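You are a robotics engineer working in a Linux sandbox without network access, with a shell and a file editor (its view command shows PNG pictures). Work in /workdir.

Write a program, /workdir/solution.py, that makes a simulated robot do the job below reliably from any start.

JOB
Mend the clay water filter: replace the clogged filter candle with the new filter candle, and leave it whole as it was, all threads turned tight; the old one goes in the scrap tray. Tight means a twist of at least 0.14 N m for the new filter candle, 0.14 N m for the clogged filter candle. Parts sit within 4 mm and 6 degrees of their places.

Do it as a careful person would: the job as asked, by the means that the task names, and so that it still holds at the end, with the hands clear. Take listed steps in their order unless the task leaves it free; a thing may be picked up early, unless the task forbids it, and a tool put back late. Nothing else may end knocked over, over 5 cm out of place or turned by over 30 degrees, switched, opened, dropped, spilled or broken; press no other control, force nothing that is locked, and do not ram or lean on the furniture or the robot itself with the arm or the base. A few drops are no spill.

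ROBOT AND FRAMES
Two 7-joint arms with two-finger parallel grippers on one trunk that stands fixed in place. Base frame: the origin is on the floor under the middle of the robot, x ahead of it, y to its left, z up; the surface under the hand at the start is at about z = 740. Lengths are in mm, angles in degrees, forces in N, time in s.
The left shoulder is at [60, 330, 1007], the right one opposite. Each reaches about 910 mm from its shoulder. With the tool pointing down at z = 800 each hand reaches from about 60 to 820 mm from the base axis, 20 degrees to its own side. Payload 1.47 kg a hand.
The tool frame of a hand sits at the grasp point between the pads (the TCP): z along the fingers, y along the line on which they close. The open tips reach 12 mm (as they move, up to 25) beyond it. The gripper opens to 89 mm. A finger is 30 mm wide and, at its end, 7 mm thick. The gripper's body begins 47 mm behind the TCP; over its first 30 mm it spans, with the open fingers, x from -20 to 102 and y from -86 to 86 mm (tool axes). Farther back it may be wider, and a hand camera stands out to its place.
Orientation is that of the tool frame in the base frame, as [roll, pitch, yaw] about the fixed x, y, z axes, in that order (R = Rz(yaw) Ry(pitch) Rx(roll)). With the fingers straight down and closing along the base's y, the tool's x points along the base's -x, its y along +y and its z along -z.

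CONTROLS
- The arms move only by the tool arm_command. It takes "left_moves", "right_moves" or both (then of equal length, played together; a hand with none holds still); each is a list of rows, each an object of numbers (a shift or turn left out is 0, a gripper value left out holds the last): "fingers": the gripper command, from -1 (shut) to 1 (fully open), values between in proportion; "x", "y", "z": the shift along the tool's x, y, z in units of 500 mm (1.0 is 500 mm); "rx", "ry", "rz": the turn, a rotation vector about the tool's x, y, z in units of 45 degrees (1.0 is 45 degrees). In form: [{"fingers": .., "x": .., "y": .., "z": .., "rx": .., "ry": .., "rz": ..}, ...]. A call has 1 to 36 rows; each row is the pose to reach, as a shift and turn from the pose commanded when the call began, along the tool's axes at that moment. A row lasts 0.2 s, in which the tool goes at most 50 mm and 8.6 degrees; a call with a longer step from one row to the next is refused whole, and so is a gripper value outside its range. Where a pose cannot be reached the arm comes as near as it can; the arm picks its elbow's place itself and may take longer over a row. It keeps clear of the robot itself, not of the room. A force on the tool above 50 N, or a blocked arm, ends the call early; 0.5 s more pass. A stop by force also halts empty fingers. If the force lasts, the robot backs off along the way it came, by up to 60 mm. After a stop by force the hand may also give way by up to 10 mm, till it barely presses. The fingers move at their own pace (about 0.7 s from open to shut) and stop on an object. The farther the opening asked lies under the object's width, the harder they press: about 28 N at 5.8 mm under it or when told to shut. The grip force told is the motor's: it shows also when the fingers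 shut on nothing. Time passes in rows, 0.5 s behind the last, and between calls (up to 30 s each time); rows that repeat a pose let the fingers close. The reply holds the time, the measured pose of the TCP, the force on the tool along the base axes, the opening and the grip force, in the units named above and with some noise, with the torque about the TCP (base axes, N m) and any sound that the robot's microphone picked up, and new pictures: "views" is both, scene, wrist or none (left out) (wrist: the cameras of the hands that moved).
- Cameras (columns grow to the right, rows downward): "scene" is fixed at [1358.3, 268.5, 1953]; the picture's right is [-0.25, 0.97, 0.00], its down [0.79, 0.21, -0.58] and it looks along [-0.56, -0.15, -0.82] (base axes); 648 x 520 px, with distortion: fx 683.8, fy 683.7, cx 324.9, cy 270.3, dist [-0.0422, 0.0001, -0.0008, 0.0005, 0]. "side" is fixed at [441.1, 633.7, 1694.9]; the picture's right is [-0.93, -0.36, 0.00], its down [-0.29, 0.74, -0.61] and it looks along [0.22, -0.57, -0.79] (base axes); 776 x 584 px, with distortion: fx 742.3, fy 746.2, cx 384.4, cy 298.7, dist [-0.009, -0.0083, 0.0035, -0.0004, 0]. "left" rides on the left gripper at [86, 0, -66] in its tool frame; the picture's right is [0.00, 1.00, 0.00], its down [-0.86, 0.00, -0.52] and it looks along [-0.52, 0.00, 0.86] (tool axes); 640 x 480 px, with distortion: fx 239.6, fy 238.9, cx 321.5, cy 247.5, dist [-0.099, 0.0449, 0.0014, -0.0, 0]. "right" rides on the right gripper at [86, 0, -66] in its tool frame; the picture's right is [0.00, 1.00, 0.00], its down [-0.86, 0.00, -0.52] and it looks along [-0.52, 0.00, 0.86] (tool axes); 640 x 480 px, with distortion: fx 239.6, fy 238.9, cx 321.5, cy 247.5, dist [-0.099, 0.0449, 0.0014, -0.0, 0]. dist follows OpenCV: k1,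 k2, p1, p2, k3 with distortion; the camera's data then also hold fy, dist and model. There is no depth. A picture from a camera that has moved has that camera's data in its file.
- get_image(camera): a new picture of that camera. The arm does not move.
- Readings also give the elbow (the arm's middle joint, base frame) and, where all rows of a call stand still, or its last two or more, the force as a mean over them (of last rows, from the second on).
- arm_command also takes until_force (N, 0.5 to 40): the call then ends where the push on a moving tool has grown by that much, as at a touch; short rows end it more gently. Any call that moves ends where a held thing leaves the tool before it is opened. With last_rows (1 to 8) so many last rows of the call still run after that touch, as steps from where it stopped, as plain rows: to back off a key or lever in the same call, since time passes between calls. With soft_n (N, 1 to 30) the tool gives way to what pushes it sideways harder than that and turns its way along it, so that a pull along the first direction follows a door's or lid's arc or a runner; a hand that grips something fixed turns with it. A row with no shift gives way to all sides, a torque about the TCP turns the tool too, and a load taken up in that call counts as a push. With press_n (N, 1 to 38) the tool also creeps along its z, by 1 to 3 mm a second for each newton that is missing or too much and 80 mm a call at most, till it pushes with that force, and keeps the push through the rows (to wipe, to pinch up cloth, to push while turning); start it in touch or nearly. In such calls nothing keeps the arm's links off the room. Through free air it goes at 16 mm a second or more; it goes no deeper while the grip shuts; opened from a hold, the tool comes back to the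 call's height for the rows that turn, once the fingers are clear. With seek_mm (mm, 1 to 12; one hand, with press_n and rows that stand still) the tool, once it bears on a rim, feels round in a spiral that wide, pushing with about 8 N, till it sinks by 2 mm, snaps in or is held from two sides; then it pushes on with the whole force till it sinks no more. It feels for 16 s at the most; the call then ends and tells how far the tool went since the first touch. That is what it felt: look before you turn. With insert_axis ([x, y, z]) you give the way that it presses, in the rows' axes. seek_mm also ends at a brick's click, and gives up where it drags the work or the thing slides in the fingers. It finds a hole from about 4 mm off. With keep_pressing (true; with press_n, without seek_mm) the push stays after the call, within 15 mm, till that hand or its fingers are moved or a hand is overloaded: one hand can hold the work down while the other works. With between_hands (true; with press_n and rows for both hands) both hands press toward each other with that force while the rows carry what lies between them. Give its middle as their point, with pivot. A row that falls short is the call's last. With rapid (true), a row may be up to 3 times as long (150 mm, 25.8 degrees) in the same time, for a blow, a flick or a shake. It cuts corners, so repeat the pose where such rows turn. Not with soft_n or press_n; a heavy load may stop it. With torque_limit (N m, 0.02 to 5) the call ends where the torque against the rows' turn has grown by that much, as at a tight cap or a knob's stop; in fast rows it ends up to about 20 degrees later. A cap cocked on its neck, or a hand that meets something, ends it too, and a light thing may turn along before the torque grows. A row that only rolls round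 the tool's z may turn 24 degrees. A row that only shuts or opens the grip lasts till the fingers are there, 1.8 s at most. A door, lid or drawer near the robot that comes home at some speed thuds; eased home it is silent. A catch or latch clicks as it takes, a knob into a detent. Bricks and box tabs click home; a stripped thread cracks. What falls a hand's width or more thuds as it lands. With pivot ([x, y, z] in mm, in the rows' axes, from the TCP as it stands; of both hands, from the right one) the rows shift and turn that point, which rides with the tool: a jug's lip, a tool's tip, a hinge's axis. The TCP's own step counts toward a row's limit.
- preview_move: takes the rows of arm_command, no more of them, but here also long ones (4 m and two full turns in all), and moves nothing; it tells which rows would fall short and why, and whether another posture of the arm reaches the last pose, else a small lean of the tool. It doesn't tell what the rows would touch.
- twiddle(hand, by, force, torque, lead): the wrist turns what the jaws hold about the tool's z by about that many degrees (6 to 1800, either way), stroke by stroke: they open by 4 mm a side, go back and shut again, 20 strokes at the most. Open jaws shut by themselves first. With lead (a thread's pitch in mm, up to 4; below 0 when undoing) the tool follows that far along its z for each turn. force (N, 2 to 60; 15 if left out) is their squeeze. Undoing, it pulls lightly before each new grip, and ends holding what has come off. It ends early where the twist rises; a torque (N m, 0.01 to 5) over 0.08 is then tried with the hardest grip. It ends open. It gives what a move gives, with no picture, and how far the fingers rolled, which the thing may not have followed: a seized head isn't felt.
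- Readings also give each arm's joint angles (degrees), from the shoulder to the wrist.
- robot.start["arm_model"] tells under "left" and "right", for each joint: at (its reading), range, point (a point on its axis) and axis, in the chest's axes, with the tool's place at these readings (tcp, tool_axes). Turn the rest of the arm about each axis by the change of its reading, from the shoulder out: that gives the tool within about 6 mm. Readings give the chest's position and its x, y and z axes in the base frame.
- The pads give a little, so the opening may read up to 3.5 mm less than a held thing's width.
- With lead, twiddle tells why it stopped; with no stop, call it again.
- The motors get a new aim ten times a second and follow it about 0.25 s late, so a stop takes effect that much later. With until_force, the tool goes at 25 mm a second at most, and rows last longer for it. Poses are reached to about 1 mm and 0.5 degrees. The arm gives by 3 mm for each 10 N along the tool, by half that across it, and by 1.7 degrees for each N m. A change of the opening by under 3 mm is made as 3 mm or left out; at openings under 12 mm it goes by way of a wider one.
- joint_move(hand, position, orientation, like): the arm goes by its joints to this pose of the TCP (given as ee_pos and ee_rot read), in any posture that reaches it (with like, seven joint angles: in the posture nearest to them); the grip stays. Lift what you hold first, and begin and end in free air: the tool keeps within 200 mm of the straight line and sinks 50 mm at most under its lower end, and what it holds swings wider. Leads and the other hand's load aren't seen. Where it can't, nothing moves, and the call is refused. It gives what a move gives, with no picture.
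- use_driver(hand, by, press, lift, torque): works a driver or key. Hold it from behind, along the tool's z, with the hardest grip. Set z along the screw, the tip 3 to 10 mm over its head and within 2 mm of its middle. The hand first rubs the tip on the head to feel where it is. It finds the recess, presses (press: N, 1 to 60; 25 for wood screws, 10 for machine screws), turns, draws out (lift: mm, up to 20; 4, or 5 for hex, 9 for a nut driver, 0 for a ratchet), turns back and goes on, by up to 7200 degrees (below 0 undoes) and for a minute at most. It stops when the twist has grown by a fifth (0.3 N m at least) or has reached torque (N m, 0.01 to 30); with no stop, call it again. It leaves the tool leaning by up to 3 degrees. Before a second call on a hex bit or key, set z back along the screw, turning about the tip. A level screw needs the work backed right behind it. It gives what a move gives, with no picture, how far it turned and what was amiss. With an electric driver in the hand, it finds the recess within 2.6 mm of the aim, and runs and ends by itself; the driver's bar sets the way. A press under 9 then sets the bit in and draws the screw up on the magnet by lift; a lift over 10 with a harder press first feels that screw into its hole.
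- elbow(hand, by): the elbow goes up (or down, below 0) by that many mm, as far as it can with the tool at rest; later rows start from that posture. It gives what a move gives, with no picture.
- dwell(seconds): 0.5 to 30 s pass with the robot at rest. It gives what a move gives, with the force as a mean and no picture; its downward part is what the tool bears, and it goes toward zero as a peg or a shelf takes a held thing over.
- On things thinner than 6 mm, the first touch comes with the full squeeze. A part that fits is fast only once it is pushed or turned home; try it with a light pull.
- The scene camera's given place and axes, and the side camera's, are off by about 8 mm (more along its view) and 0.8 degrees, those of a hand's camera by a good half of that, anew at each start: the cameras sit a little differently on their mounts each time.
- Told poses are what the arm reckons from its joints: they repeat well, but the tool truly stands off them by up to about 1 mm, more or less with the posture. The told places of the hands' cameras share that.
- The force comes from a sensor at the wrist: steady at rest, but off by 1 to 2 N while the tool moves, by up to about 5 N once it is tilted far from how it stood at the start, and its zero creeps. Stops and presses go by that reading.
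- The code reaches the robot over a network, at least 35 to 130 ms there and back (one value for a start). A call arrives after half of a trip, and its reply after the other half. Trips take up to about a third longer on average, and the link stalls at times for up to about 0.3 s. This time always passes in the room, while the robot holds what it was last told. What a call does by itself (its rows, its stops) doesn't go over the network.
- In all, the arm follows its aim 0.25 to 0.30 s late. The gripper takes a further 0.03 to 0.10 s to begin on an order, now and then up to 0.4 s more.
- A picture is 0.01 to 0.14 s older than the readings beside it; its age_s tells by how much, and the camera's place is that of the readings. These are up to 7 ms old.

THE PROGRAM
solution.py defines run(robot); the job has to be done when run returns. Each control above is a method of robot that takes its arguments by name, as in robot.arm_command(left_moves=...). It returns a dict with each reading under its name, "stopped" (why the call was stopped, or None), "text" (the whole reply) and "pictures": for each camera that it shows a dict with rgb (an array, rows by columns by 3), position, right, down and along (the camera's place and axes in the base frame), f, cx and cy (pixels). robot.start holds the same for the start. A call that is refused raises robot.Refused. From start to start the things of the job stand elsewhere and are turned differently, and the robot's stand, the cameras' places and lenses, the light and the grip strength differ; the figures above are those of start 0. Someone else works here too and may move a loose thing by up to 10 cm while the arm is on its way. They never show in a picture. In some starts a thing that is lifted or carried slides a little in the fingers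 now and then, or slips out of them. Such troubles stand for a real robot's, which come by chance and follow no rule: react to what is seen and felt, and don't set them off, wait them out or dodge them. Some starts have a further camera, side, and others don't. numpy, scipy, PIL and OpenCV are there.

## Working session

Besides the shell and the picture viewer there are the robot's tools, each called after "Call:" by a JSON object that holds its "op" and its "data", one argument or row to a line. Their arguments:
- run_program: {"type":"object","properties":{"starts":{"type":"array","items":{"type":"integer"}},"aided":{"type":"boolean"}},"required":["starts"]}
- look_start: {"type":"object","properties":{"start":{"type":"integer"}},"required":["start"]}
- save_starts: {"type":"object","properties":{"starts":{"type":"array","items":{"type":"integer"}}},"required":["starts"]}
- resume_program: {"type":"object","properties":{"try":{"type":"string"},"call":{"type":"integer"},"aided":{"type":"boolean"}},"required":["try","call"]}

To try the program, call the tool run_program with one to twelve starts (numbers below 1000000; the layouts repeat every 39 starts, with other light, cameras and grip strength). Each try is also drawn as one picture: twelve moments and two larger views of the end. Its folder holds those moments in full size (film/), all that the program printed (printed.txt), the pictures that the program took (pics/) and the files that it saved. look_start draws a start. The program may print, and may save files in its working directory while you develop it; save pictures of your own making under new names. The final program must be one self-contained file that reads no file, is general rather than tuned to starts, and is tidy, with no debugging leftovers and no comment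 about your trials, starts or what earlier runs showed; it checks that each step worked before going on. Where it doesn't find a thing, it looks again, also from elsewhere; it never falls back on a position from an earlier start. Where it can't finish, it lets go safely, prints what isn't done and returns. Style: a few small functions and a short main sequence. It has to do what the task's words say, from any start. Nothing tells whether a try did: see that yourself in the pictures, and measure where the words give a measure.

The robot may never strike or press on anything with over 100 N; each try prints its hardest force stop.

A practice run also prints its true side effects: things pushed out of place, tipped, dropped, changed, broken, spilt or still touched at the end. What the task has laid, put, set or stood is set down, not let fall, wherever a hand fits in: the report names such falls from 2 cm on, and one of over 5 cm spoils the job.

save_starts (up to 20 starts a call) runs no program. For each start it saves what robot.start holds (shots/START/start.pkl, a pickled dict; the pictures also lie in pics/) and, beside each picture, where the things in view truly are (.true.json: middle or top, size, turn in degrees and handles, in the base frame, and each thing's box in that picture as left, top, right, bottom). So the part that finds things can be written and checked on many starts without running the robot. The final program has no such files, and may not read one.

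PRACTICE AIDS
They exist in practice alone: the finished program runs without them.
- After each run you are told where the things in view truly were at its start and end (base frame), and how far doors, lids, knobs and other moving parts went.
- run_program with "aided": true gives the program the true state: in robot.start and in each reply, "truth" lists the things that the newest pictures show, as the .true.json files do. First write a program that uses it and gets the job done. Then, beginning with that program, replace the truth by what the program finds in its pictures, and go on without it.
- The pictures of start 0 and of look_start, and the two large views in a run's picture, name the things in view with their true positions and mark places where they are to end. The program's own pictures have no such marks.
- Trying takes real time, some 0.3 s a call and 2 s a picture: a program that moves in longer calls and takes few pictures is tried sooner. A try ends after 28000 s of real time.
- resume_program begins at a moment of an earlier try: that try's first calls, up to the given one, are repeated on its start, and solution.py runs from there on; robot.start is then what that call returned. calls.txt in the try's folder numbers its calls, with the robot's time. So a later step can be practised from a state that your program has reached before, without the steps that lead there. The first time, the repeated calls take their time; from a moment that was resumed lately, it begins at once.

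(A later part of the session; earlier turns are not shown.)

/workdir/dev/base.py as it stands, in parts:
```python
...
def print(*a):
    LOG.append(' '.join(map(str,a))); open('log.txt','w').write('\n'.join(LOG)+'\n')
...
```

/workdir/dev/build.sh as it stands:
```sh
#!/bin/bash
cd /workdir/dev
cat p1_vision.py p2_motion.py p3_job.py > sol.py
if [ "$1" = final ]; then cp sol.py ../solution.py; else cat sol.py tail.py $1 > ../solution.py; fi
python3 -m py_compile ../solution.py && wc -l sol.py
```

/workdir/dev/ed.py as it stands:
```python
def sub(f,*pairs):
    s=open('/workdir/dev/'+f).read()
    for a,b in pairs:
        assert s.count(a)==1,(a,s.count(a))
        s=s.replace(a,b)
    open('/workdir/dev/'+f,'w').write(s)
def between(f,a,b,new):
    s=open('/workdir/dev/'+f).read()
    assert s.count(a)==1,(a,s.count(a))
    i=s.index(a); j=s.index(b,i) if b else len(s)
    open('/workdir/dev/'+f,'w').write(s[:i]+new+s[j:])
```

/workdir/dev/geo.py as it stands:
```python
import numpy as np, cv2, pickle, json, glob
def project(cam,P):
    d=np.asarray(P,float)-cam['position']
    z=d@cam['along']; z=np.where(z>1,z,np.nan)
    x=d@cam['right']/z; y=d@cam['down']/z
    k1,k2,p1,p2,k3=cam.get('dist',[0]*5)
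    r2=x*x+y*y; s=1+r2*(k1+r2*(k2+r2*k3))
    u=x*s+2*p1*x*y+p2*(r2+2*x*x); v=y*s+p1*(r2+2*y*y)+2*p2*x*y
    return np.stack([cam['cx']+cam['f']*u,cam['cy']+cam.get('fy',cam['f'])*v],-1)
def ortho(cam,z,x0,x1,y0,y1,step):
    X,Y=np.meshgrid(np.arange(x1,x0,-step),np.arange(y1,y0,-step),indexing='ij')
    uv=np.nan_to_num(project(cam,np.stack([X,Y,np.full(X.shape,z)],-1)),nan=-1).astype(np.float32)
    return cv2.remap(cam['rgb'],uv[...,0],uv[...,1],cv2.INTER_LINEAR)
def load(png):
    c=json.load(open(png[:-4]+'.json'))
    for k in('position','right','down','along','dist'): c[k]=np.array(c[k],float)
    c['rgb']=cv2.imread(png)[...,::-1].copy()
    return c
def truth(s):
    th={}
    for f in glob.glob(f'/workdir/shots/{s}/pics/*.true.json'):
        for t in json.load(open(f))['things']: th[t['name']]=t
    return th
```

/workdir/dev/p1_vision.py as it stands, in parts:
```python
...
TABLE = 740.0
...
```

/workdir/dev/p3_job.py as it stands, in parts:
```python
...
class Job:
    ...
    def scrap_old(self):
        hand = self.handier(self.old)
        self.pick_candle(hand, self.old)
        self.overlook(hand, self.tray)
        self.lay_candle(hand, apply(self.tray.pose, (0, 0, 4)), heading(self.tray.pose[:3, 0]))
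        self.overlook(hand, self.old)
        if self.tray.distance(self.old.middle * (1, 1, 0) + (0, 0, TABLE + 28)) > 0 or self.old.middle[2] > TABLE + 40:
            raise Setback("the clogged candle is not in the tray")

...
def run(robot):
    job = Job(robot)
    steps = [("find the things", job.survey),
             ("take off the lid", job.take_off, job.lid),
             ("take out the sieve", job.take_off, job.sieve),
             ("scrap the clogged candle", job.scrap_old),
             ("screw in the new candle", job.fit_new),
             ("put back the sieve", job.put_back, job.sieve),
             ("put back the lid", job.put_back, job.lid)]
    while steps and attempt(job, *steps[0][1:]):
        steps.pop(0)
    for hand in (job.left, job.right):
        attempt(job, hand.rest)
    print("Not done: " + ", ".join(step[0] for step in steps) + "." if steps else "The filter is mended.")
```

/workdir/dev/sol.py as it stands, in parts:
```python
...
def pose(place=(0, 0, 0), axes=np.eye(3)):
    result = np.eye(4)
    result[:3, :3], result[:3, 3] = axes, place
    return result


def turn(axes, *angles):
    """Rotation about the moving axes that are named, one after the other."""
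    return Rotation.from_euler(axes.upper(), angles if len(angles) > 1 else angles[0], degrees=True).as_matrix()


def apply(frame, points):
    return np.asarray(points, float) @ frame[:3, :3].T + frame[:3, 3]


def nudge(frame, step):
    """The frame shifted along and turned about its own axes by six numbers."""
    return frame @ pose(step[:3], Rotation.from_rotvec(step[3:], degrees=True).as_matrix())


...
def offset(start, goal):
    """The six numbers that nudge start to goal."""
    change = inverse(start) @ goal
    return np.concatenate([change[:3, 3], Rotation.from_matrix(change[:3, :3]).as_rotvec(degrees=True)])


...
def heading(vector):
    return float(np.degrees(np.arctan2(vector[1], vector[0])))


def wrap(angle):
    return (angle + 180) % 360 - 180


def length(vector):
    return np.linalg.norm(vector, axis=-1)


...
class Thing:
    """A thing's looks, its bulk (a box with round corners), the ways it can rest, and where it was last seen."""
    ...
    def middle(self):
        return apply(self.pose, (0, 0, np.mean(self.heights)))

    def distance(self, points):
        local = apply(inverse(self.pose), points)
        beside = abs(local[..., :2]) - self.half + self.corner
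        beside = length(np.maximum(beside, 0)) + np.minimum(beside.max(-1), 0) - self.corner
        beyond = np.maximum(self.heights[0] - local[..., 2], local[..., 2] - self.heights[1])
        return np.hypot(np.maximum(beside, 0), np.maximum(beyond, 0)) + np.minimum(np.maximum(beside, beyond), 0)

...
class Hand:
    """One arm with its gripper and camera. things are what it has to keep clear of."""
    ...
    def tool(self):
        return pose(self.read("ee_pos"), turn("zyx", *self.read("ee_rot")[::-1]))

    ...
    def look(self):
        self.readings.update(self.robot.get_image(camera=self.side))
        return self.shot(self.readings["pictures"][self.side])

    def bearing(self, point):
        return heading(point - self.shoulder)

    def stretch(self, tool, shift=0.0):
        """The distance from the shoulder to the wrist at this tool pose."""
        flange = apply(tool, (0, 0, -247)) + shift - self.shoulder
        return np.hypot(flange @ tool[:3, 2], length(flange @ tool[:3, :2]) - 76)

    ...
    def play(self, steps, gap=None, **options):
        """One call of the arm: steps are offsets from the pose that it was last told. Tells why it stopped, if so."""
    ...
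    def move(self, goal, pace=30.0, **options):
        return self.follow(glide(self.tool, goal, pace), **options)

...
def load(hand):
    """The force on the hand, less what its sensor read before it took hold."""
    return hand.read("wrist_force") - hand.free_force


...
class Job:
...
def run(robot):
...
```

View /workdir/dev/z.png

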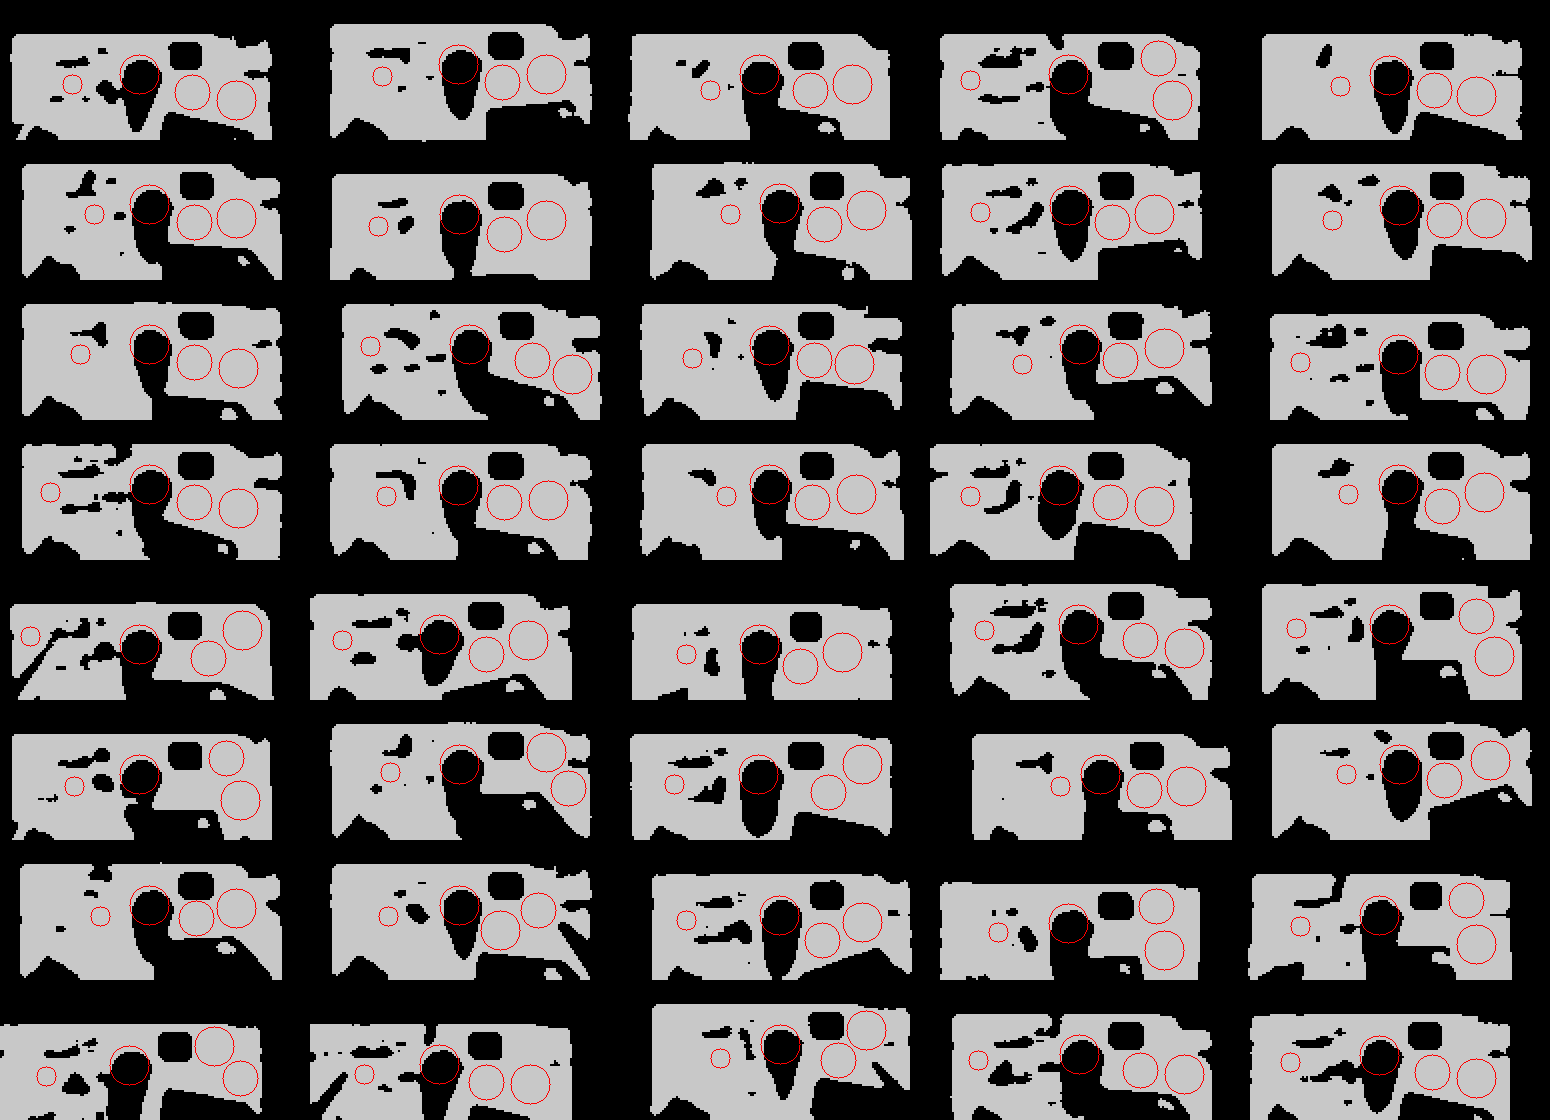

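```bash
cd /workdir/dev; cat > mock.py <<'E'
import pickle,time,sys
import sol
from sol import *
from geo import truth
np.set_printoptions(precision=1,suppress=True,linewidth=170)
V=len(sys.argv)>1
class Fake:
    class Refused(Exception): pass
    def __init__(s,n):
        s.start=pickle.load(open(f'/workdir/shots/{n}/start.pkl','rb')); s.r=dict(s.start); s.t=0; s.calls=0; s.pics=0; s.ang=1080; s.j7=0
    def get_image(s,camera): s.pics+=1; return s.r
    def preview_move(s,**k): return {}
    def arm_command(s,**k):
        side='left' if 'left_moves' in k else 'right'; rows=k[side+'_moves']; h=getattr(JOB,side); T0=T=h.tool; r=s.r
        assert 1<=len(rows)<=36,len(rows)
        s.t+=0.5; s.calls+=1; q=list(r[side+'_joint angles'])
        for row in rows:
            st=np.array([row[a] for a in('x','y','z','rx','ry','rz')])*(500,500,500,45,45,45); N=nudge(T0,st); d=offset(T,N)
            pure=length(d[:5])<1e-6
            assert length(d[:3])<=50 and length(d[3:])<=(24 if pure else 8.6),d
            s.t+=max(0.2,length(d[:3])/25*('until_force' in k)); T=N
            if pure and h.held and 'press_n' in k:
                s.ang+=d[5]
                if 'torque_limit' in k and s.ang>1062: break
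            if 'fingers' in row:
                g=(row['fingers']+1)/2*89; s.t+=.7*(len(rows)==1)
                if g<1: g=min((t for t in JOB.things if t.width),key=lambda t:length(apply(t.pose,(0,0,t.heights[1]-10))-T[:3,3])-(t is JOB.new)*5).width
                r[side+'_finger_gap']=g
            rho=heading(T[:3,1])+90-h.bearing(T[:3,3]); q[6]+=h.sign*wrap(rho-h.sign*q[6]); s.j7=max(s.j7,abs(q[6]))
        r[side+'_joint angles']=q; r[side+'_ee_pos']=T[:3,3]; r[side+'_ee_rot']=Rotation.from_matrix(T[:3,:3]).as_euler('xyz',degrees=True)
        r[side+'_moment']=[0,0,0.03+max(s.ang-1052,0)*0.009]; r['stopped']=None
        if V: print(f'{s.t:.0f}',side[0],len(rows),T[:3,3],'yaw',round(heading(T[:3,1])+90),'tilt',round(np.degrees(np.arccos(min(1,-T[2,2])))),'q7',round(q[6]),r[side+'_finger_gap'],h.held and h.held.name,round(h.stretch(T)))
        return r
init=Job.__init__; sv=Job.survey; spot=Thing.spot; shot=Hand.look; rel=Hand.release
def i2(s,r):
    global JOB; init(s,r); JOB=s
def sv2(s):
    Thing.spot=spot; Hand.look=shot; sv(s); Thing.spot=lambda *a:True; Hand.look=lambda h:h.robot.get_image(h.side)
    j=truth(N)['clay lid']['centre']
    for t in(s.jar,s.lid,s.sieve,s.old): t.pose[:2,3]=j[:2]
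def td(h,goal): h.move(goal,2.5,until_force=3); return 0.
def rel2(h,*a):
    t=h.held; INFO.append(f'{h.side[0]}:{t.name[:3]} y{heading(h.tool[:3,1])+90:.0f} t{np.degrees(np.arccos(min(1,-h.tool[2,2]))):.0f} s{h.stretch(h.tool):.0f}') if t.corner<30 else 0
    rel(h,*a)
    if t is JOB.old: t.pose=pose(t.middle*(1,1,0)+(0,0,770),turn('zy',heading(t.pose[:3,2]),91.4))@pose((0,0,-37))
def th(h):
    h.play([np.zeros(6)]*2)
    if h.robot.ang<=0: h.robot.ang=0; return False
    return True
Job.__init__=i2; Job.survey=sv2; Hand.touch_down=td; Hand.check_hold=lambda h:h.look(); Hand.release=rel2; sol.thread_holds=th
for N in ([int(sys.argv[1])] if V else [n for n in range(39) if n!=37]):
    INFO=[]; f=Fake(N); print(N,end=' '); run(f); print('    ',round(f.t),f.calls,f.pics,'j7',round(f.j7),INFO)
E
python3 mock.py 0; python3 mock.py
```

```text
0 5 r 22 [ 357.8 -314.8 1061.1] yaw 22 tilt 0 q7 -20 89.0 None 374
6 r 5 [ 350.  -329.7 1056.9] yaw 0 tilt 0 q7 0 89.0 None 366
11 l 22 [ 628.   -48.6 1032.7] yaw -34 tilt 6 q7 0 89.0 None 638
12 l 2 [ 628.   -48.6 1002. ] yaw -34 tilt 6 q7 0 89.0 None 626
13 l 4 [624.9 -46.6 981.8] yaw -34 tilt 6 q7 0 89.0 None 616
16 l 7 [628.  -48.6 947. ] yaw -34 tilt 6 q7 0 89.0 None 608
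17 l 1 [628.  -48.6 947. ] yaw -34 tilt 6 q7 0 35.5 None 608
18 l 5 [628.  -48.6 972. ] yaw -34 tilt 6 q7 0 35.5 lid 616
23 l 19 [748.  431.4 844. ] yaw -34 tilt 6 q7 -42 35.5 lid 606
24 l 2 [748.  431.4 839. ] yaw -34 tilt 6 q7 -42 35.5 lid 605
26 l 10 [748.  431.4 819. ] yaw -34 tilt 6 q7 -42 35.5 lid 603
28 l 1 [748.  431.4 819. ] yaw -34 tilt 6 q7 -42 89.0 None 603
29 l 3 [743.2 434.6 873.7] yaw -34 tilt 6 q7 -42 89.0 None 606
30 l 4 [748.  431.4 874. ] yaw -34 tilt 6 q7 -42 89.0 None 610
34 l 17 [628.6 -49.1 950.4] yaw -34 tilt 4 q7 0 89.0 None 619
35 l 4 [626.6 -47.7 930.3] yaw -34 tilt 4 q7 0 89.0 None 611
37 l 7 [628.6 -49.1 895.4] yaw -34 tilt 4 q7 0 89.0 None 605
39 l 1 [628.6 -49.1 895.4] yaw -34 tilt 4 q7 0 23.7 None 605
40 l 5 [628.6 -49.1 920.4] yaw -34 tilt 4 q7 0 23.7 sieve 610
43 l 13 [708.6 210.9 799.4] yaw -34 tilt 4 q7 -23 23.7 sieve 569
44 l 2 [708.6 210.9 794.4] yaw -34 tilt 4 q7 -23 23.7 sieve 569
47 l 9 [708.6 210.9 774.4] yaw -34 tilt 4 q7 -23 23.7 sieve 568
48 l 1 [708.6 210.9 774.4] yaw -34 tilt 4 q7 -23 89.0 None 568
49 l 3 [705.4 213.1 829.3] yaw -34 tilt 4 q7 -23 89.0 None 568
50 l 4 [708.6 210.9 829.4] yaw -34 tilt 4 q7 -23 89.0 None 571
54 l 18 [ 350.   330.3 1056.9] yaw 0 tilt 0 q7 0 89.0 None 366
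60 r 23 [630. -50. 904.] yaw 236 tilt 0 q7 150 89.0 None 577
61 r 1 [630. -50. 904.] yaw 236 tilt 0 q7 150 66.0 None 577
62 r 5 [630. -50. 879.] yaw 236 tilt 0 q7 150 66.0 None 571
65 r 7 [630. -50. 844.] yaw 236 tilt 0 q7 150 66.0 None 565
66 r 1 [630. -50. 844.] yaw 236 tilt 0 q7 150 49.5 None 565
67 r 2 [630. -50. 844.] yaw 236 tilt 0 q7 150 49.5 clogged candle 565
69 r 10 [630. -50. 844.] yaw -84 tilt 0 q7 110 49.5 clogged candle 565
73 r 15 [630. -50. 844.] yaw 176 tilt 0 q7 -150 49.5 clogged candle 565
74 r 2 [630. -50. 844.] yaw 176 tilt 0 q7 -150 49.5 clogged candle 565
75 r 1 [630. -50. 844.] yaw 176 tilt 0 q7 -150 66.0 None 565
79 r 15 [630. -50. 844.] yaw 236 tilt 0 q7 150 66.0 None 565
80 r 1 [630. -50. 844.] yaw 236 tilt 0 q7 150 49.5 None 565
81 r 2 [630. -50. 844.] yaw 236 tilt 0 q7 150 49.5 clogged candle 565
85 r 17 [630. -50. 844.] yaw 176 tilt 0 q7 -150 49.5 clogged candle 565
86 r 2 [630. -50. 844.] yaw 176 tilt 0 q7 -150 49.5 clogged candle 565
87 r 1 [630. -50. 844.] yaw 176 tilt 0 q7 -150 66.0 None 565
91 r 15 [630. -50. 844.] yaw 236 tilt 0 q7 150 66.0 None 565
92 r 1 [630. -50. 844.] yaw 236 tilt 0 q7 150 49.5 None 565
93 r 2 [630. -50. 844.] yaw 236 tilt 0 q7 150 49.5 clogged candle 565
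97 r 17 [630. -50. 844.] yaw 176 tilt 0 q7 -150 49.5 clogged candle 565
98 r 2 [630. -50. 844.] yaw 176 tilt 0 q7 -150 49.5 clogged candle 565
99 r 1 [630. -50. 844.] yaw 176 tilt 0 q7 -150 66.0 None 565
103 r 15 [630. -50. 844.] yaw 236 tilt 0 q7 150 66.0 None 565
104 r 1 [630. -50. 844.] yaw 236 tilt 0 q7 150 49.5 None 565
105 r 2 [630. -50. 844.] yaw 236 tilt 0 q7 150 49.5 clogged candle 565
109 r 17 [630. -50. 844.] yaw 176 tilt 0 q7 -150 49.5 clogged candle 565
110 r 2 [630. -50. 844.] yaw 176 tilt 0 q7 -150 49.5 clogged candle 565
111 r 5 [630. -50. 869.] yaw 176 tilt 0 q7 -150 49.5 clogged candle 569
116 r 22 [508.2 159.7 947.3] yaw 48 tilt 0 q7 0 49.5 clogged candle 617
117 r 3 [508.2 159.7 877.3] yaw 48 tilt 0 q7 0 49.5 clogged candle 599
121 r 14 [501.2 142.3 832.3] yaw 60 tilt 70 q7 -13 49.5 clogged candle 412
122 r 3 [501.2 142.3 802.3] yaw 60 tilt 70 q7 -13 49.5 clogged candle 421
124 r 8 [501.2 142.3 787.3] yaw 60 tilt 70 q7 -13 49.5 clogged candle 425
125 r 1 [501.2 142.3 787.3] yaw 60 tilt 70 q7 -13 66.0 None 425
126 r 3 [475.4  97.6 806.1] yaw 60 tilt 70 q7 -14 66.0 None 371
130 r 15 [477.2 126.5 900. ] yaw 48 tilt 0 q7 0 89.0 None 560
Setback: the clogged candle is not in the tray.
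134 r 18 [ 350.  -329.7 1056.9] yaw 0 tilt 0 q7 0 89.0 None 366
Setback: there is no room to grip the clogged candle.
Setback: there is no room to grip the clogged candle.
Setback: there is no room to grip the clogged candle.
135 l 4 [ 350.   330.3 1056.9] yaw 0 tilt 0 q7 0 89.0 None 366
136 r 4 [ 350.  -329.7 1056.9] yaw 0 tilt 0 q7 0 89.0 None 366
Not done: scrap the clogged candle, screw in the new candle, put back the sieve, put back the lid.
     136 65 12 j7 161 ['r:clo y60 t70 s425']
0 Setback: the clogged candle is not in the tray.
Setback: there is no room to grip the clogged candle.
Setback: there is no room to grip the clogged candle.
Setback: there is no room to grip the clogged candle.
Not done: scrap the clogged candle, screw in the new candle, put back the sieve, put back the lid.
     136 65 12 j7 161 ['r:clo y60 t70 s425']
1 Setback: the clogged candle is not in the tray.
Setback: there is no room to grip the clogged candle.
Setback: there is no room to grip the clogged candle.
Setback: there is no room to grip the clogged candle.
Not done: scrap the clogged candle, screw in the new candle, put back the sieve, put back the lid.
     131 64 12 j7 152 ['l:clo y-90 t70 s384']
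2 Setback: the clogged candle is not in the tray.
Setback: there is no room to grip the clogged candle.
Setback: there is no room to grip the clogged candle.
Setback: there is no room to grip the clogged candle.
Not done: scrap the clogged candle, screw in the new candle, put back the sieve, put back the lid.
     137 65 12 j7 156 ['r:clo y60 t70 s424']
3 Setback: the clogged candle is not in the tray.
Setback: there is no room to grip the clogged candle.
Setback: there is no room to grip the clogged candle.
Setback: there is no room to grip the clogged candle.
Not done: scrap the clogged candle, screw in the new candle, put back the sieve, put back the lid.
     138 65 12 j7 150 ['r:clo y60 t70 s425']
4 Setback: the clogged candle is not in the tray.
Setback: there is no room to grip the clogged candle.
Setback: there is no room to grip the clogged candle.
Setback: there is no room to grip the clogged candle.
Not done: scrap the clogged candle, screw in the new candle, put back the sieve, put back the lid.
     137 65 12 j7 161 ['r:clo y60 t70 s461']
5 Setback: the clogged candle is not in the tray.
Setback: the clogged candle is not in the tray.
Setback: the clogged candle is not in the tray.
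Setback: the clogged candle is not in the tray.
Not done: scrap the clogged candle, screw in the new candle, put back the sieve, put back the lid.
     230 103 24 j7 150 ['l:clo y270 t70 s386', 'l:clo y120 t10 s373', 'l:clo y120 t10 s373', 'l:clo y120 t10 s373']
6 Setback: the clogged candle is not in the tray.
Setback: there is no room to grip the clogged candle.
Setback: there is no room to grip the clogged candle.
Setback: there is no room to grip the clogged candle.
Not done: scrap the clogged candle, screw in the new candle, put back the sieve, put back the lid.
     132 64 12 j7 151 ['l:clo y270 t70 s428']
7 Setback: the clogged candle is not in the tray.
Setback: there is no room to grip the clogged candle.
Setback: there is no room to grip the clogged candle.
Setback: there is no room to grip the clogged candle.
Not done: scrap the clogged candle, screw in the new candle, put back the sieve, put back the lid.
     132 64 12 j7 162 ['l:clo y270 t70 s402']
8 Setback: the clogged candle is not in the tray.
Setback: there is no room to grip the clogged candle.
Setback: there is no room to grip the clogged candle.
Setback: there is no room to grip the clogged candle.
Not done: scrap the clogged candle, screw in the new candle, put back the sieve, put back the lid.
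     135 65 12 j7 161 ['r:clo y60 t70 s395']
9 Setback: the clogged candle is not in the tray.
Setback: the clogged candle is not in the tray.
Setback: the clogged candle is not in the tray.
Setback: the clogged candle is not in the tray.
Not done: scrap the clogged candle, screw in the new candle, put back the sieve, put back the lid.
     208 103 24 j7 154 ['l:clo y270 t70 s406', 'l:clo y45 t15 s384', 'l:clo y45 t15 s384', 'l:clo y45 t15 s384']
10 Setback: the clogged candle is not in the tray.
Setback: there is no room to grip the clogged candle.
Setback: there is no room to grip the clogged candle.
Setback: there is no room to grip the clogged candle.
Not done: scrap the clogged candle, screw in the new candle, put back the sieve, put back the lid.
     136 65 12 j7 159 ['r:clo y60 t70 s434']
11 Setback: the clogged candle is not in the tray.
Setback: the clogged candle is not in the tray.
Setback: the clogged candle is not in the tray.
Setback: the clogged candle is not in the tray.
Not done: scrap the clogged candle, screw in the new candle, put back the sieve, put back the lid.
     230 103 24 j7 166 ['l:clo y255 t70 s468', 'l:clo y120 t10 s354', 'l:clo y120 t10 s359', 'l:clo y120 t10 s359']
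12 Setback: the clogged candle is not in the tray.
Setback: the clogged candle is not in the tray.
Setback: the clogged candle is not in the tray.
Setback: the clogged candle is not in the tray.
Not done: scrap the clogged candle, screw in the new candle, put back the sieve, put back the lid.
     229 103 24 j7 161 ['l:clo y255 t70 s450', 'l:clo y120 t10 s372', 'l:clo y120 t10 s372', 'l:clo y120 t10 s372']
13 Setback: the clogged candle is not in the tray.
Setback: the clogged candle is not in the tray.
Setback: the clogged candle is not in the tray.
Setback: the clogged candle is not in the tray.
Not done: scrap the clogged candle, screw in the new candle, put back the sieve, put back the lid.
     238 105 24 j7 152 ['r:clo y60 t70 s438', 'l:clo y120 t10 s373', 'l:clo y120 t10 s373', 'l:clo y120 t10 s373']
14 Setback: the clogged candle is not in the tray.
Setback: there is no room to grip the clogged candle.
Setback: there is no room to grip the clogged candle.
Setback: there is no room to grip the clogged candle.
Not done: scrap the clogged candle, screw in the new candle, put back the sieve, put back the lid.
     132 64 12 j7 152 ['l:clo y270 t70 s443']
15 Setback: the clogged candle is not in the tray.
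Setback: the clogged candle is not in the tray.
Setback: the clogged candle is not in the tray.
Setback: the clogged candle is not in the tray.
Not done: scrap the clogged candle, screw in the new candle, put back the sieve, put back the lid.
     228 103 24 j7 163 ['l:clo y255 t70 s450', 'l:clo y120 t10 s372', 'l:clo y120 t10 s372', 'l:clo y120 t10 s372']
16 Setback: the clogged candle is not in the tray.
Setback: there is no room to grip the clogged candle.
Setback: there is no room to grip the clogged candle.
Setback: there is no room to grip the clogged candle.
Not done: scrap the clogged candle, screw in the new candle, put back the sieve, put back the lid.
     137 65 12 j7 152 ['r:clo y60 t70 s434']
17 Setback: the clogged candle is not in the tray.
Setback: there is no room to grip the clogged candle.
Setback: there is no room to grip the clogged candle.
Setback: there is no room to grip the clogged candle.
Not done: scrap the clogged candle, screw in the new candle, put back the sieve, put back the lid.
     131 64 12 j7 152 ['l:clo y60 t70 s382']
18 Setback: the clogged candle is not in the tray.
Setback: there is no room to grip the clogged candle.
Setback: there is no room to grip the clogged candle.
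Setback: there is no room to grip the clogged candle.
Not done: scrap the clogged candle, screw in the new candle, put back the sieve, put back the lid.
     137 65 12 j7 152 ['r:clo y60 t70 s357']
19 Setback: the clogged candle is not in the tray.
Setback: there is no room to grip the clogged candle.
Setback: there is no room to grip the clogged candle.
Setback: there is no room to grip the clogged candle.
Not done: scrap the clogged candle, screw in the new candle, put back the sieve, put back the lid.
     132 64 12 j7 163 ['l:clo y270 t70 s401']
20 Setback: the clogged candle is not in the tray.
Setback: there is no room to grip the clogged candle.
Setback: there is no room to grip the clogged candle.
Setback: there is no room to grip the clogged candle.
Not done: scrap the clogged candle, screw in the new candle, put back the sieve, put back the lid.
     137 65 12 j7 159 ['r:clo y60 t70 s455']
21 Setback: the clogged candle is not in the tray.
Setback: there is no room to grip the clogged candle.
Setback: there is no room to grip the clogged candle.
Setback: there is no room to grip the clogged candle.
Not done: scrap the clogged candle, screw in the new candle, put back the sieve, put back the lid.
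     137 66 12 j7 163 ['r:clo y60 t70 s389']
22 Setback: the clogged candle is not in the tray.
Setback: there is no room to grip the clogged candle.
Setback: there is no room to grip the clogged candle.
Setback: there is no room to grip the clogged candle.
Not done: scrap the clogged candle, screw in the new candle, put back the sieve, put back the lid.
     136 65 12 j7 158 ['r:clo y60 t70 s456']
23 Setback: the clogged candle is not in the tray.
Setback: there is no room to grip the clogged candle.
Setback: there is no room to grip the clogged candle.
Setback: there is no room to grip the clogged candle.
Not done: scrap the clogged candle, screw in the new candle, put back the sieve, put back the lid.
     134 64 12 j7 150 ['l:clo y255 t70 s445']
24 Setback: the clogged candle is not in the tray.
Setback: there is no room to grip the clogged candle.
Setback: there is no room to grip the clogged candle.
Setback: there is no room to grip the clogged candle.
Not done: scrap the clogged candle, screw in the new candle, put back the sieve, put back the lid.
     134 64 12 j7 161 ['l:clo y60 t70 s382']
25 Setback: the clogged candle is not in the tray.
Setback: there is no room to grip the clogged candle.
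Setback: there is no room to grip the clogged candle.
Setback: there is no room to grip the clogged candle.
Not done: scrap the clogged candle, screw in the new candle, put back the sieve, put back the lid.
     137 65 12 j7 158 ['r:clo y60 t70 s423']
26 Setback: the clogged candle is not in the tray.
Setback: there is no room to grip the clogged candle.
Setback: there is no room to grip the clogged candle.
Setback: there is no room to grip the clogged candle.
Not done: scrap the clogged candle, screw in the new candle, put back the sieve, put back the lid.
     133 64 12 j7 151 ['l:clo y60 t70 s383']
27 Setback: the clogged candle is not in the tray.
Setback: there is no room to grip the clogged candle.
Setback: there is no room to grip the clogged candle.
Setback: there is no room to grip the clogged candle.
Not done: scrap the clogged candle, screw in the new candle, put back the sieve, put back the lid.
     137 65 12 j7 152 ['r:clo y60 t70 s426']
28 Setback: the clogged candle is not in the tray.
Setback: the clogged candle is not in the tray.
Setback: the clogged candle is not in the tray.
Setback: the clogged candle is not in the tray.
Not done: scrap the clogged candle, screw in the new candle, put back the sieve, put back the lid.
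     206 103 24 j7 166 ['l:clo y-90 t70 s473', 'l:clo y-45 t15 s437', 'l:clo y-45 t15 s437', 'l:clo y-45 t15 s437']
29 Setback: the clogged candle is not in the tray.
Setback: there is no room to grip the clogged candle.
Setback: there is no room to grip the clogged candle.
Setback: there is no room to grip the clogged candle.
Not done: scrap the clogged candle, screw in the new candle, put back the sieve, put back the lid.
     132 64 12 j7 151 ['l:clo y60 t70 s344']
30 Setback: the clogged candle is not in the tray.
Setback: there is no room to grip the clogged candle.
Setback: there is no room to grip the clogged candle.
Setback: there is no room to grip the clogged candle.
Not done: scrap the clogged candle, screw in the new candle, put back the sieve, put back the lid.
     132 64 12 j7 151 ['l:clo y60 t70 s382']
31 Setback: the clogged candle is not in the tray.
Setback: the clogged candle is not in the tray.
Setback: the clogged candle is not in the tray.
Setback: the clogged candle is not in the tray.
Not done: scrap the clogged candle, screw in the new candle, put back the sieve, put back the lid.
     207 103 24 j7 161 ['l:clo y-90 t70 s385', 'l:clo y45 t15 s388', 'l:clo y45 t15 s388', 'l:clo y45 t15 s388']
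32 Setback: the clogged candle is not in the tray.
Setback: the clogged candle is not in the tray.
Setback: the clogged candle is not in the tray.
Setback: the clogged candle is not in the tray.
Not done: scrap the clogged candle, screw in the new candle, put back the sieve, put back the lid.
     213 103 24 j7 160 ['l:clo y-75 t70 s383', 'l:clo y-45 t15 s446', 'l:clo y120 t10 s408', 'l:clo y-45 t15 s446']
33 Setback: the clogged candle is not in the tray.
Setback: there is no room to grip the clogged candle.
Setback: there is no room to grip the clogged candle.
Setback: there is no room to grip the clogged candle.
Not done: scrap the clogged candle, screw in the new candle, put back the sieve, put back the lid.
     138 65 12 j7 151 ['r:clo y60 t70 s455']
34 Setback: the clogged candle is not in the tray.
Setback: there is no room to grip the clogged candle.
Setback: there is no room to grip the clogged candle.
Setback: there is no room to grip the clogged candle.
Not done: scrap the clogged candle, screw in the new candle, put back the sieve, put back the lid.
     137 65 12 j7 158 ['r:clo y60 t70 s422']
35 Setback: the clogged candle is not in the tray.
Setback: the clogged candle is not in the tray.
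Setback: the clogged candle is not in the tray.
Setback: the clogged candle is not in the tray.
Not done: scrap the clogged candle, screw in the new candle, put back the sieve, put back the lid.
     223 106 24 j7 153 ['r:clo y60 t70 s430', 'l:clo y60 t10 s474', 'l:clo y-60 t10 s458', 'l:clo y60 t10 s474']
36 Setback: the clogged candle is not in the tray.
Setback: there is no room to grip the clogged candle.
Setback: there is no room to grip the clogged candle.
Setback: there is no room to grip the clogged candle.
Not done: scrap the clogged candle, screw in the new candle, put back the sieve, put back the lid.
     138 66 12 j7 157 ['r:clo y60 t70 s425']
38 Setback: the clogged candle is not in the tray.
Setback: there is no room to grip the clogged candle.
Setback: there is no room to grip the clogged candle.
Setback: there is no room to grip the clogged candle.
Not done: scrap the clogged candle, screw in the new candle, put back the sieve, put back the lid.
     134 64 12 j7 150 ['l:clo y255 t70 s493']
```

```bash
cd /workdir/dev; python3 - <<'E'
from ed import *
sub('p3_job.py',('if self.tray.distance(self.old.middle * (1, 1, 0) + (0, 0, TABLE + 28)) > 0 or self.old.middle[2] > TABLE + 40:','if self.tray.distance(self.old.middle - (0, 0, 12)) > 0:'))
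E
./build.sh; python3 mock.py 0 | tail -n +62 | cut -c1-100; python3 mock.py | sed 's/The filter is mended.//' | tr -d "\n'" | sed 's/\]/\n/g' | cut -c1-150
```

```text
937 sol.py
130 r 15 [477.2 126.5 900. ] yaw 48 tilt 0 q7 0 89.0 None 560
133 r 13 [ 619.1 -222.5  896.1] yaw 11 tilt 0 q7 0 89.0 None 512
138 r 22 [ 662.1 -227.6  863.2] yaw 226 tilt 21 q7 144 89.0 None 472
139 r 2 [ 662.1 -227.6  830.3] yaw 226 tilt 21 q7 144 89.0 None 469
140 r 1 [ 662.1 -227.6  830.3] yaw 226 tilt 21 q7 144 66.0 None 469
141 r 4 [ 653.2 -236.8  802.9] yaw 226 tilt 21 q7 143 66.0 None 458
143 r 7 [ 662.1 -227.6  770.3] yaw 226 tilt 21 q7 144 66.0 None 468
145 r 1 [ 662.1 -227.6  770.3] yaw 226 tilt 21 q7 144 49.5 None 468
146 r 5 [ 662.1 -227.6  795.3] yaw 226 tilt 21 q7 144 49.5 new candle 468
151 r 22 [ 485.8 -248.8  924. ] yaw -4 tilt 2 q7 14 49.5 new candle 403
153 r 5 [ 466.2 -251.2  879. ] yaw 11 tilt 0 q7 0 49.5 new candle 358
157 r 19 [ 521.  -245.3  847.8] yaw 100 tilt 70 q7 -90 49.5 new candle 457
158 r 2 [ 521.  -245.3  833.8] yaw 100 tilt 70 q7 -90 49.5 new candle 459
160 r 8 [ 521.  -245.3  817.8] yaw 100 tilt 70 q7 -90 49.5 new candle 461
161 r 1 [ 521.  -245.3  817.8] yaw 100 tilt 70 q7 -90 89.0 None 461
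162 r 3 [ 530.  -296.2  836.6] yaw 100 tilt 70 q7 -96 89.0 None 485
167 r 21 [ 461.3 -252.1  925. ] yaw 11 tilt 0 q7 0 89.0 None 371
169 r 5 [ 520.2 -240.7  890. ] yaw 11 tilt 0 q7 0 89.0 None 414
170 r 1 [ 520.2 -240.7  890. ] yaw 11 tilt 0 q7 0 66.0 None 414
171 r 4 [ 520.2 -240.7  865. ] yaw 11 tilt 0 q7 0 66.0 None 407
173 r 7 [ 520.2 -240.7  830. ] yaw 11 tilt 0 q7 0 66.0 None 399
175 r 1 [ 520.2 -240.7  830. ] yaw 11 tilt 0 q7 0 49.5 None 399
176 r 5 [ 520.2 -240.7  855. ] yaw 11 tilt 0 q7 0 49.5 new candle 404
179 r 12 [638.1 -46.  978. ] yaw 26 tilt 0 q7 0 49.5 new candle 608
184 r 22 [630. -50. 978.] yaw 176 tilt 0 q7 -150 49.5 new candle 600
185 r 2 [630. -50. 978.] yaw 176 tilt 0 q7 -150 49.5 new candle 600
190 r 12 [630. -50. 873.] yaw 176 tilt 0 q7 -150 49.5 new candle 570
191 r 2 [630. -50. 861.] yaw 176 tilt 0 q7 -150 49.5 new candle 568
192 r 5 [630. -50. 853.] yaw 176 tilt 0 q7 -150 49.5 new candle 567
197 r 22 [630. -50. 853.] yaw 236 tilt 0 q7 150 49.5 new candle 567
198 r 2 [630. -50. 853.] yaw 236 tilt 0 q7 150 49.5 new candle 567
200 r 1 [630. -50. 853.] yaw 236 tilt 0 q7 150 66.0 None 567
203 r 15 [630. -50. 853.] yaw 176 tilt 0 q7 -150 66.0 None 567
204 r 1 [630. -50. 853.] yaw 176 tilt 0 q7 -150 49.5 None 567
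205 r 2 [630. -50. 853.] yaw 176 tilt 0 q7 -150 49.5 new candle 567
212 r 32 [630. -50. 853.] yaw 236 tilt 0 q7 150 49.5 new candle 567
214 r 1 [630. -50. 853.] yaw 236 tilt 0 q7 150 66.0 None 567
217 r 15 [630. -50. 853.] yaw 176 tilt 0 q7 -150 66.0 None 567
219 r 1 [630. -50. 853.] yaw 176 tilt 0 q7 -150 49.5 None 567
219 r 2 [630. -50. 853.] yaw 176 tilt 0 q7 -150 49.5 new candle 567
226 r 32 [630. -50. 853.] yaw 236 tilt 0 q7 150 49.5 new candle 567
228 r 1 [630. -50. 853.] yaw 236 tilt 0 q7 150 66.0 None 567
231 r 15 [630. -50. 853.] yaw 176 tilt 0 q7 -150 66.0 None 567
233 r 1 [630. -50. 853.] yaw 176 tilt 0 q7 -150 49.5 None 567
234 r 2 [630. -50. 853.] yaw 176 tilt 0 q7 -150 49.5 new candle 567
237 r 32 [630. -50. 853.] yaw 12 tilt 0 q7 5 49.5 new candle 567
239 r 4 [630. -50. 853.] yaw 8 tilt 0 q7 19 49.5 new candle 567
240 r 4 [630. -50. 853.] yaw 4 tilt 0 q7 23 49.5 new candle 567
241 r 1 [630. -50. 853.] yaw 4 tilt 0 q7 23 66.0 None 567
243 r 3 [630. -50. 908.] yaw 4 tilt 0 q7 23 66.0 None 578
246 r 16 [ 350.  -329.7 1056.9] yaw 0 tilt 0 q7 0 89.0 None 366
250 l 18 [634.2 -52.8 938. ] yaw -34 tilt 0 q7 0 89.0 None 640
253 l 12 [708.6 210.9 829.4] yaw -34 tilt 4 q7 -23 89.0 None 571
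255 l 4 [706.6 212.3 809.3] yaw -34 tilt 4 q7 -23 89.0 None 567
257 l 7 [708.6 210.9 774.4] yaw -34 tilt 4 q7 -23 89.0 None 568
258 l 1 [708.6 210.9 774.4] yaw -34 tilt 4 q7 -23 23.7 None 568
260 l 5 [708.6 210.9 799.4] yaw -34 tilt 4 q7 -23 23.7 sieve 569
263 l 13 [628.6 -49.1 930.4] yaw -34 tilt 4 q7 0 23.7 sieve 613
264 l 2 [628.6 -49.1 915.4] yaw -34 tilt 4 q7 0 23.7 sieve 609
266 l 10 [628.6 -49.1 895.4] yaw -34 tilt 4 q7 0 23.7 sieve 605
267 l 1 [628.6 -49.1 895.4] yaw -34 tilt 4 q7 0 89.0 None 605
269 l 3 [625.4 -46.9 950.3] yaw -34 tilt 4 q7 0 89.0 None 615
270 l 4 [628.6 -49.1 950.4] yaw -34 tilt 4 q7 0 89.0 None 619
271 l 4 [634.2 -52.8 938. ] yaw -34 tilt 0 q7 0 89.0 None 640
275 l 17 [748.  431.4 874. ] yaw -34 tilt 6 q7 -42 89.0 None 610
276 l 4 [744.9 433.4 853.8] yaw -34 tilt 6 q7 -42 89.0 None 604
278 l 7 [748.  431.4 819. ] yaw -34 tilt 6 q7 -42 89.0 None 603
280 l 1 [748.  431.4 819. ] yaw -34 tilt 6 q7 -42 35.5 None 603
281 l 5 [748.  431.4 844. ] yaw -34 tilt 6 q7 -42 35.5 lid 606
286 l 19 [628.  -48.6 987. ] yaw -34 tilt 6 q7 0 35.5 lid 621
287 l 2 [628.  -48.6 967. ] yaw -34 tilt 6 q7 0 35.5 lid 614
289 l 10 [628.  -48.6 947. ] yaw -34 tilt 6 q7 0 35.5 lid 608
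290 l 1 [628.  -48.6 947. ] yaw -34 tilt 6 q7 0 89.0 None 608
292 l 3 [ 623.2  -45.4 1001.7] yaw -34 tilt 6 q7 0 89.0 None 621
293 l 4 [ 628.   -48.6 1002. ] yaw -34 tilt 6 q7 0 89.0 None 626
297 l 16 [ 350.   330.3 1056.9] yaw 0 tilt 0 q7 0 89.0 None 366
298 r 4 [ 350.  -329.7 1056.9] yaw 0 tilt 0 q7 0 89.0 None 366
The filter is mended.
     298 138 32 j7 161 ['r:clo y60 t70 s425', 'r:new y100 t70 s461', 'r:new y4 t0 s567']
0      298 138 32 j7 161 [r:clo y60 t70 s425, r:new y100 t70 s461, r:new y4 t0 s567
1      289 137 32 j7 152 [l:clo y-90 t70 s384, r:new y120 t70 s482, r:new y10 t0 s548
2      296 136 32 j7 156 [r:clo y60 t70 s424, r:new y100 t70 s459, r:new y4 t0 s567
3      329 151 36 j7 174 [r:clo y60 t70 s425, r:new y-15 t0 s533, r:new y100 t70 s459, r:new y4 t0 s567
4      297 138 32 j7 161 [r:clo y60 t70 s461, r:new y100 t70 s462, r:new y8 t0 s590
5      288 136 32 j7 150 [l:clo y270 t70 s386, r:new y120 t70 s478, r:new y10 t0 s548
6      295 137 32 j7 151 [l:clo y270 t70 s428, r:new y100 t80 s460, r:new y8 t0 s590
7      291 138 32 j7 162 [l:clo y270 t70 s402, r:new y120 t70 s476, l:new y-51 t0 s523
8      289 136 32 j7 161 [r:clo y60 t70 s395, r:new y110 t70 s454, r:new y6 t0 s523
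9      296 139 32 j7 154 [l:clo y270 t70 s406, r:new y90 t70 s458, r:new y14 t0 s576
10      297 138 32 j7 174 [r:clo y60 t70 s434, r:new y80 t70 s452, r:new y10 t0 s548
11      293 137 32 j7 166 [l:clo y255 t70 s468, r:new y130 t70 s474, l:new y-51 t0 s523
12      290 137 32 j7 161 [l:clo y255 t70 s450, r:new y120 t70 s478, r:new y10 t0 s548
13      288 136 32 j7 152 [r:clo y60 t70 s438, r:new y100 t70 s482, r:new y10 t0 s548
14      297 140 32 j7 163 [l:clo y270 t70 s443, r:new y110 t70 s479, l:new y-49 t0 s567
15      290 136 32 j7 163 [l:clo y255 t70 s450, r:new y110 t90 s482, r:new y10 t0 s548
16      289 136 32 j7 152 [r:clo y60 t70 s434, r:new y120 t70 s479, r:new y10 t0 s548
17      297 139 32 j7 162 [l:clo y60 t70 s382, r:new y120 t70 s477, r:new y10 t0 s548
18      291 136 32 j7 152 [r:clo y60 t70 s357, r:new y110 t70 s471, r:new y1 t0 s501
19      290 138 32 j7 163 [l:clo y270 t70 s401, r:new y120 t70 s469, l:new y-51 t0 s523
20      326 150 36 j7 175 [r:clo y60 t70 s455, r:new y150 t0 s553, r:new y90 t80 s480, r:new y2 t0 s611
21      324 151 36 j7 174 [r:clo y60 t70 s389, r:new y150 t0 s567, r:new y90 t80 s454, r:new y-1 t0 s547
22      289 136 32 j7 158 [r:clo y60 t70 s456, r:new y80 t90 s475, r:new y2 t0 s611
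23      301 139 32 j7 150 [l:clo y255 t70 s445, r:new y120 t70 s477, r:new y10 t0 s548
24      303 139 32 j7 165 [l:clo y60 t70 s382, r:new y120 t70 s485, r:new y10 t0 s548
25      325 150 36 j7 175 [r:clo y60 t70 s423, r:new y0 t0 s525, r:new y100 t70 s460, r:new y4 t0 s567
26      300 138 32 j7 177 [l:clo y60 t70 s383, r:new y90 t70 s453, r:new y10 t0 s548
27      292 136 32 j7 152 [r:clo y60 t70 s426, r:new y100 t70 s461, r:new y4 t0 s567
28      290 138 32 j7 166 [l:clo y-90 t70 s473, r:new y110 t70 s480, l:new y-44 t0 s547
29      297 140 32 j7 154 [l:clo y60 t70 s344, r:new y120 t70 s469, l:new y-51 t0 s523
30      292 136 32 j7 151 [l:clo y60 t70 s382, r:new y120 t70 s482, r:new y10 t0 s548
31      293 137 32 j7 161 [l:clo y-90 t70 s385, r:new y120 t70 s479, r:new y10 t0 s548
32      289 138 32 j7 160 [l:clo y-75 t70 s383, r:new y100 t80 s455, l:new y-49 t0 s567
33      301 138 32 j7 161 [r:clo y60 t70 s455, r:new y90 t70 s463, r:new y2 t0 s611
34      300 138 32 j7 158 [r:clo y60 t70 s422, r:new y90 t70 s473, r:new y4 t0 s567
35      297 137 32 j7 153 [r:clo y60 t70 s430, r:new y80 t80 s460, r:new y-2 t0 s593
36      299 139 32 j7 157 [r:clo y60 t70 s425, r:new y90 t70 s484, r:new y-2 t0 s593
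38      332 153 36 j7 178 [l:clo y255 t70 s493, r:new y165 t0 s539, r:new y100 t80 s463, r:new y8 t0 s590/workdir/dev/sol.py:466: UserWarning: Gimbal lock detected. Setting third angle to zero since it is not possible to uniquely determine all angles.
  stopped = self.play([offset(self.tool, tool) for tool in part], gap, **options)
/workdir/dev/sol.py:459: UserWarning: Gimbal lock detected. Setting third angle to zero since it is not possible to uniquely determine all angles.
  self.play([np.zeros(6)], gap)
```

Call:
{"op": "run_program", "data": {
  "starts": [0],
  "aided": true
}}

```text
start 0: the program ran to its end; ended at 69 s after 42 calls; force stops 0; side effects: none; picture: runs/007_start0/film.png
truly, at the start (base frame, mm): clay lid middle [630.0, -50.0, 903.0], turned -90.0 degrees; new filter candle middle [676.0, -210.0, 766.0], turned -133.0 degrees; scrap top [515.0, 170.0, 744.0], turned -90.0 degrees; scrap tray middle [515.0, 170.0, 754.0], turned -90.0 degrees; candle block middle [520.0, -240.0, 749.0], turned -90.0 degrees; upper filter jar middle [630.0, -50.0, 808.0], turned -90.0 degrees
truly, at the end (base frame, mm): filter sieve middle [630.0, -50.0, 878.0], turned -90.0 degrees; clay lid middle [706.0, 221.0, 778.0], turned 51.0 degrees; new filter candle middle [676.0, -210.0, 766.0], turned -133.0 degrees; scrap top [515.0, 170.0, 744.0], turned -90.0 degrees; candle block middle [520.0, -240.0, 749.0], turned -90.0 degrees; scrap tray middle [515.0, 170.0, 754.0], turned -90.0 degrees
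Setback: the lid slipped out of the fingers.
Setback: the fingers missed the lid.
Setback: the fingers missed the lid.
Setback: the fingers missed the lid.
Not done: take off the lid, take out the sieve, scrap the clogged candle, screw in the new candle, put back the sieve, put back the lid.
```

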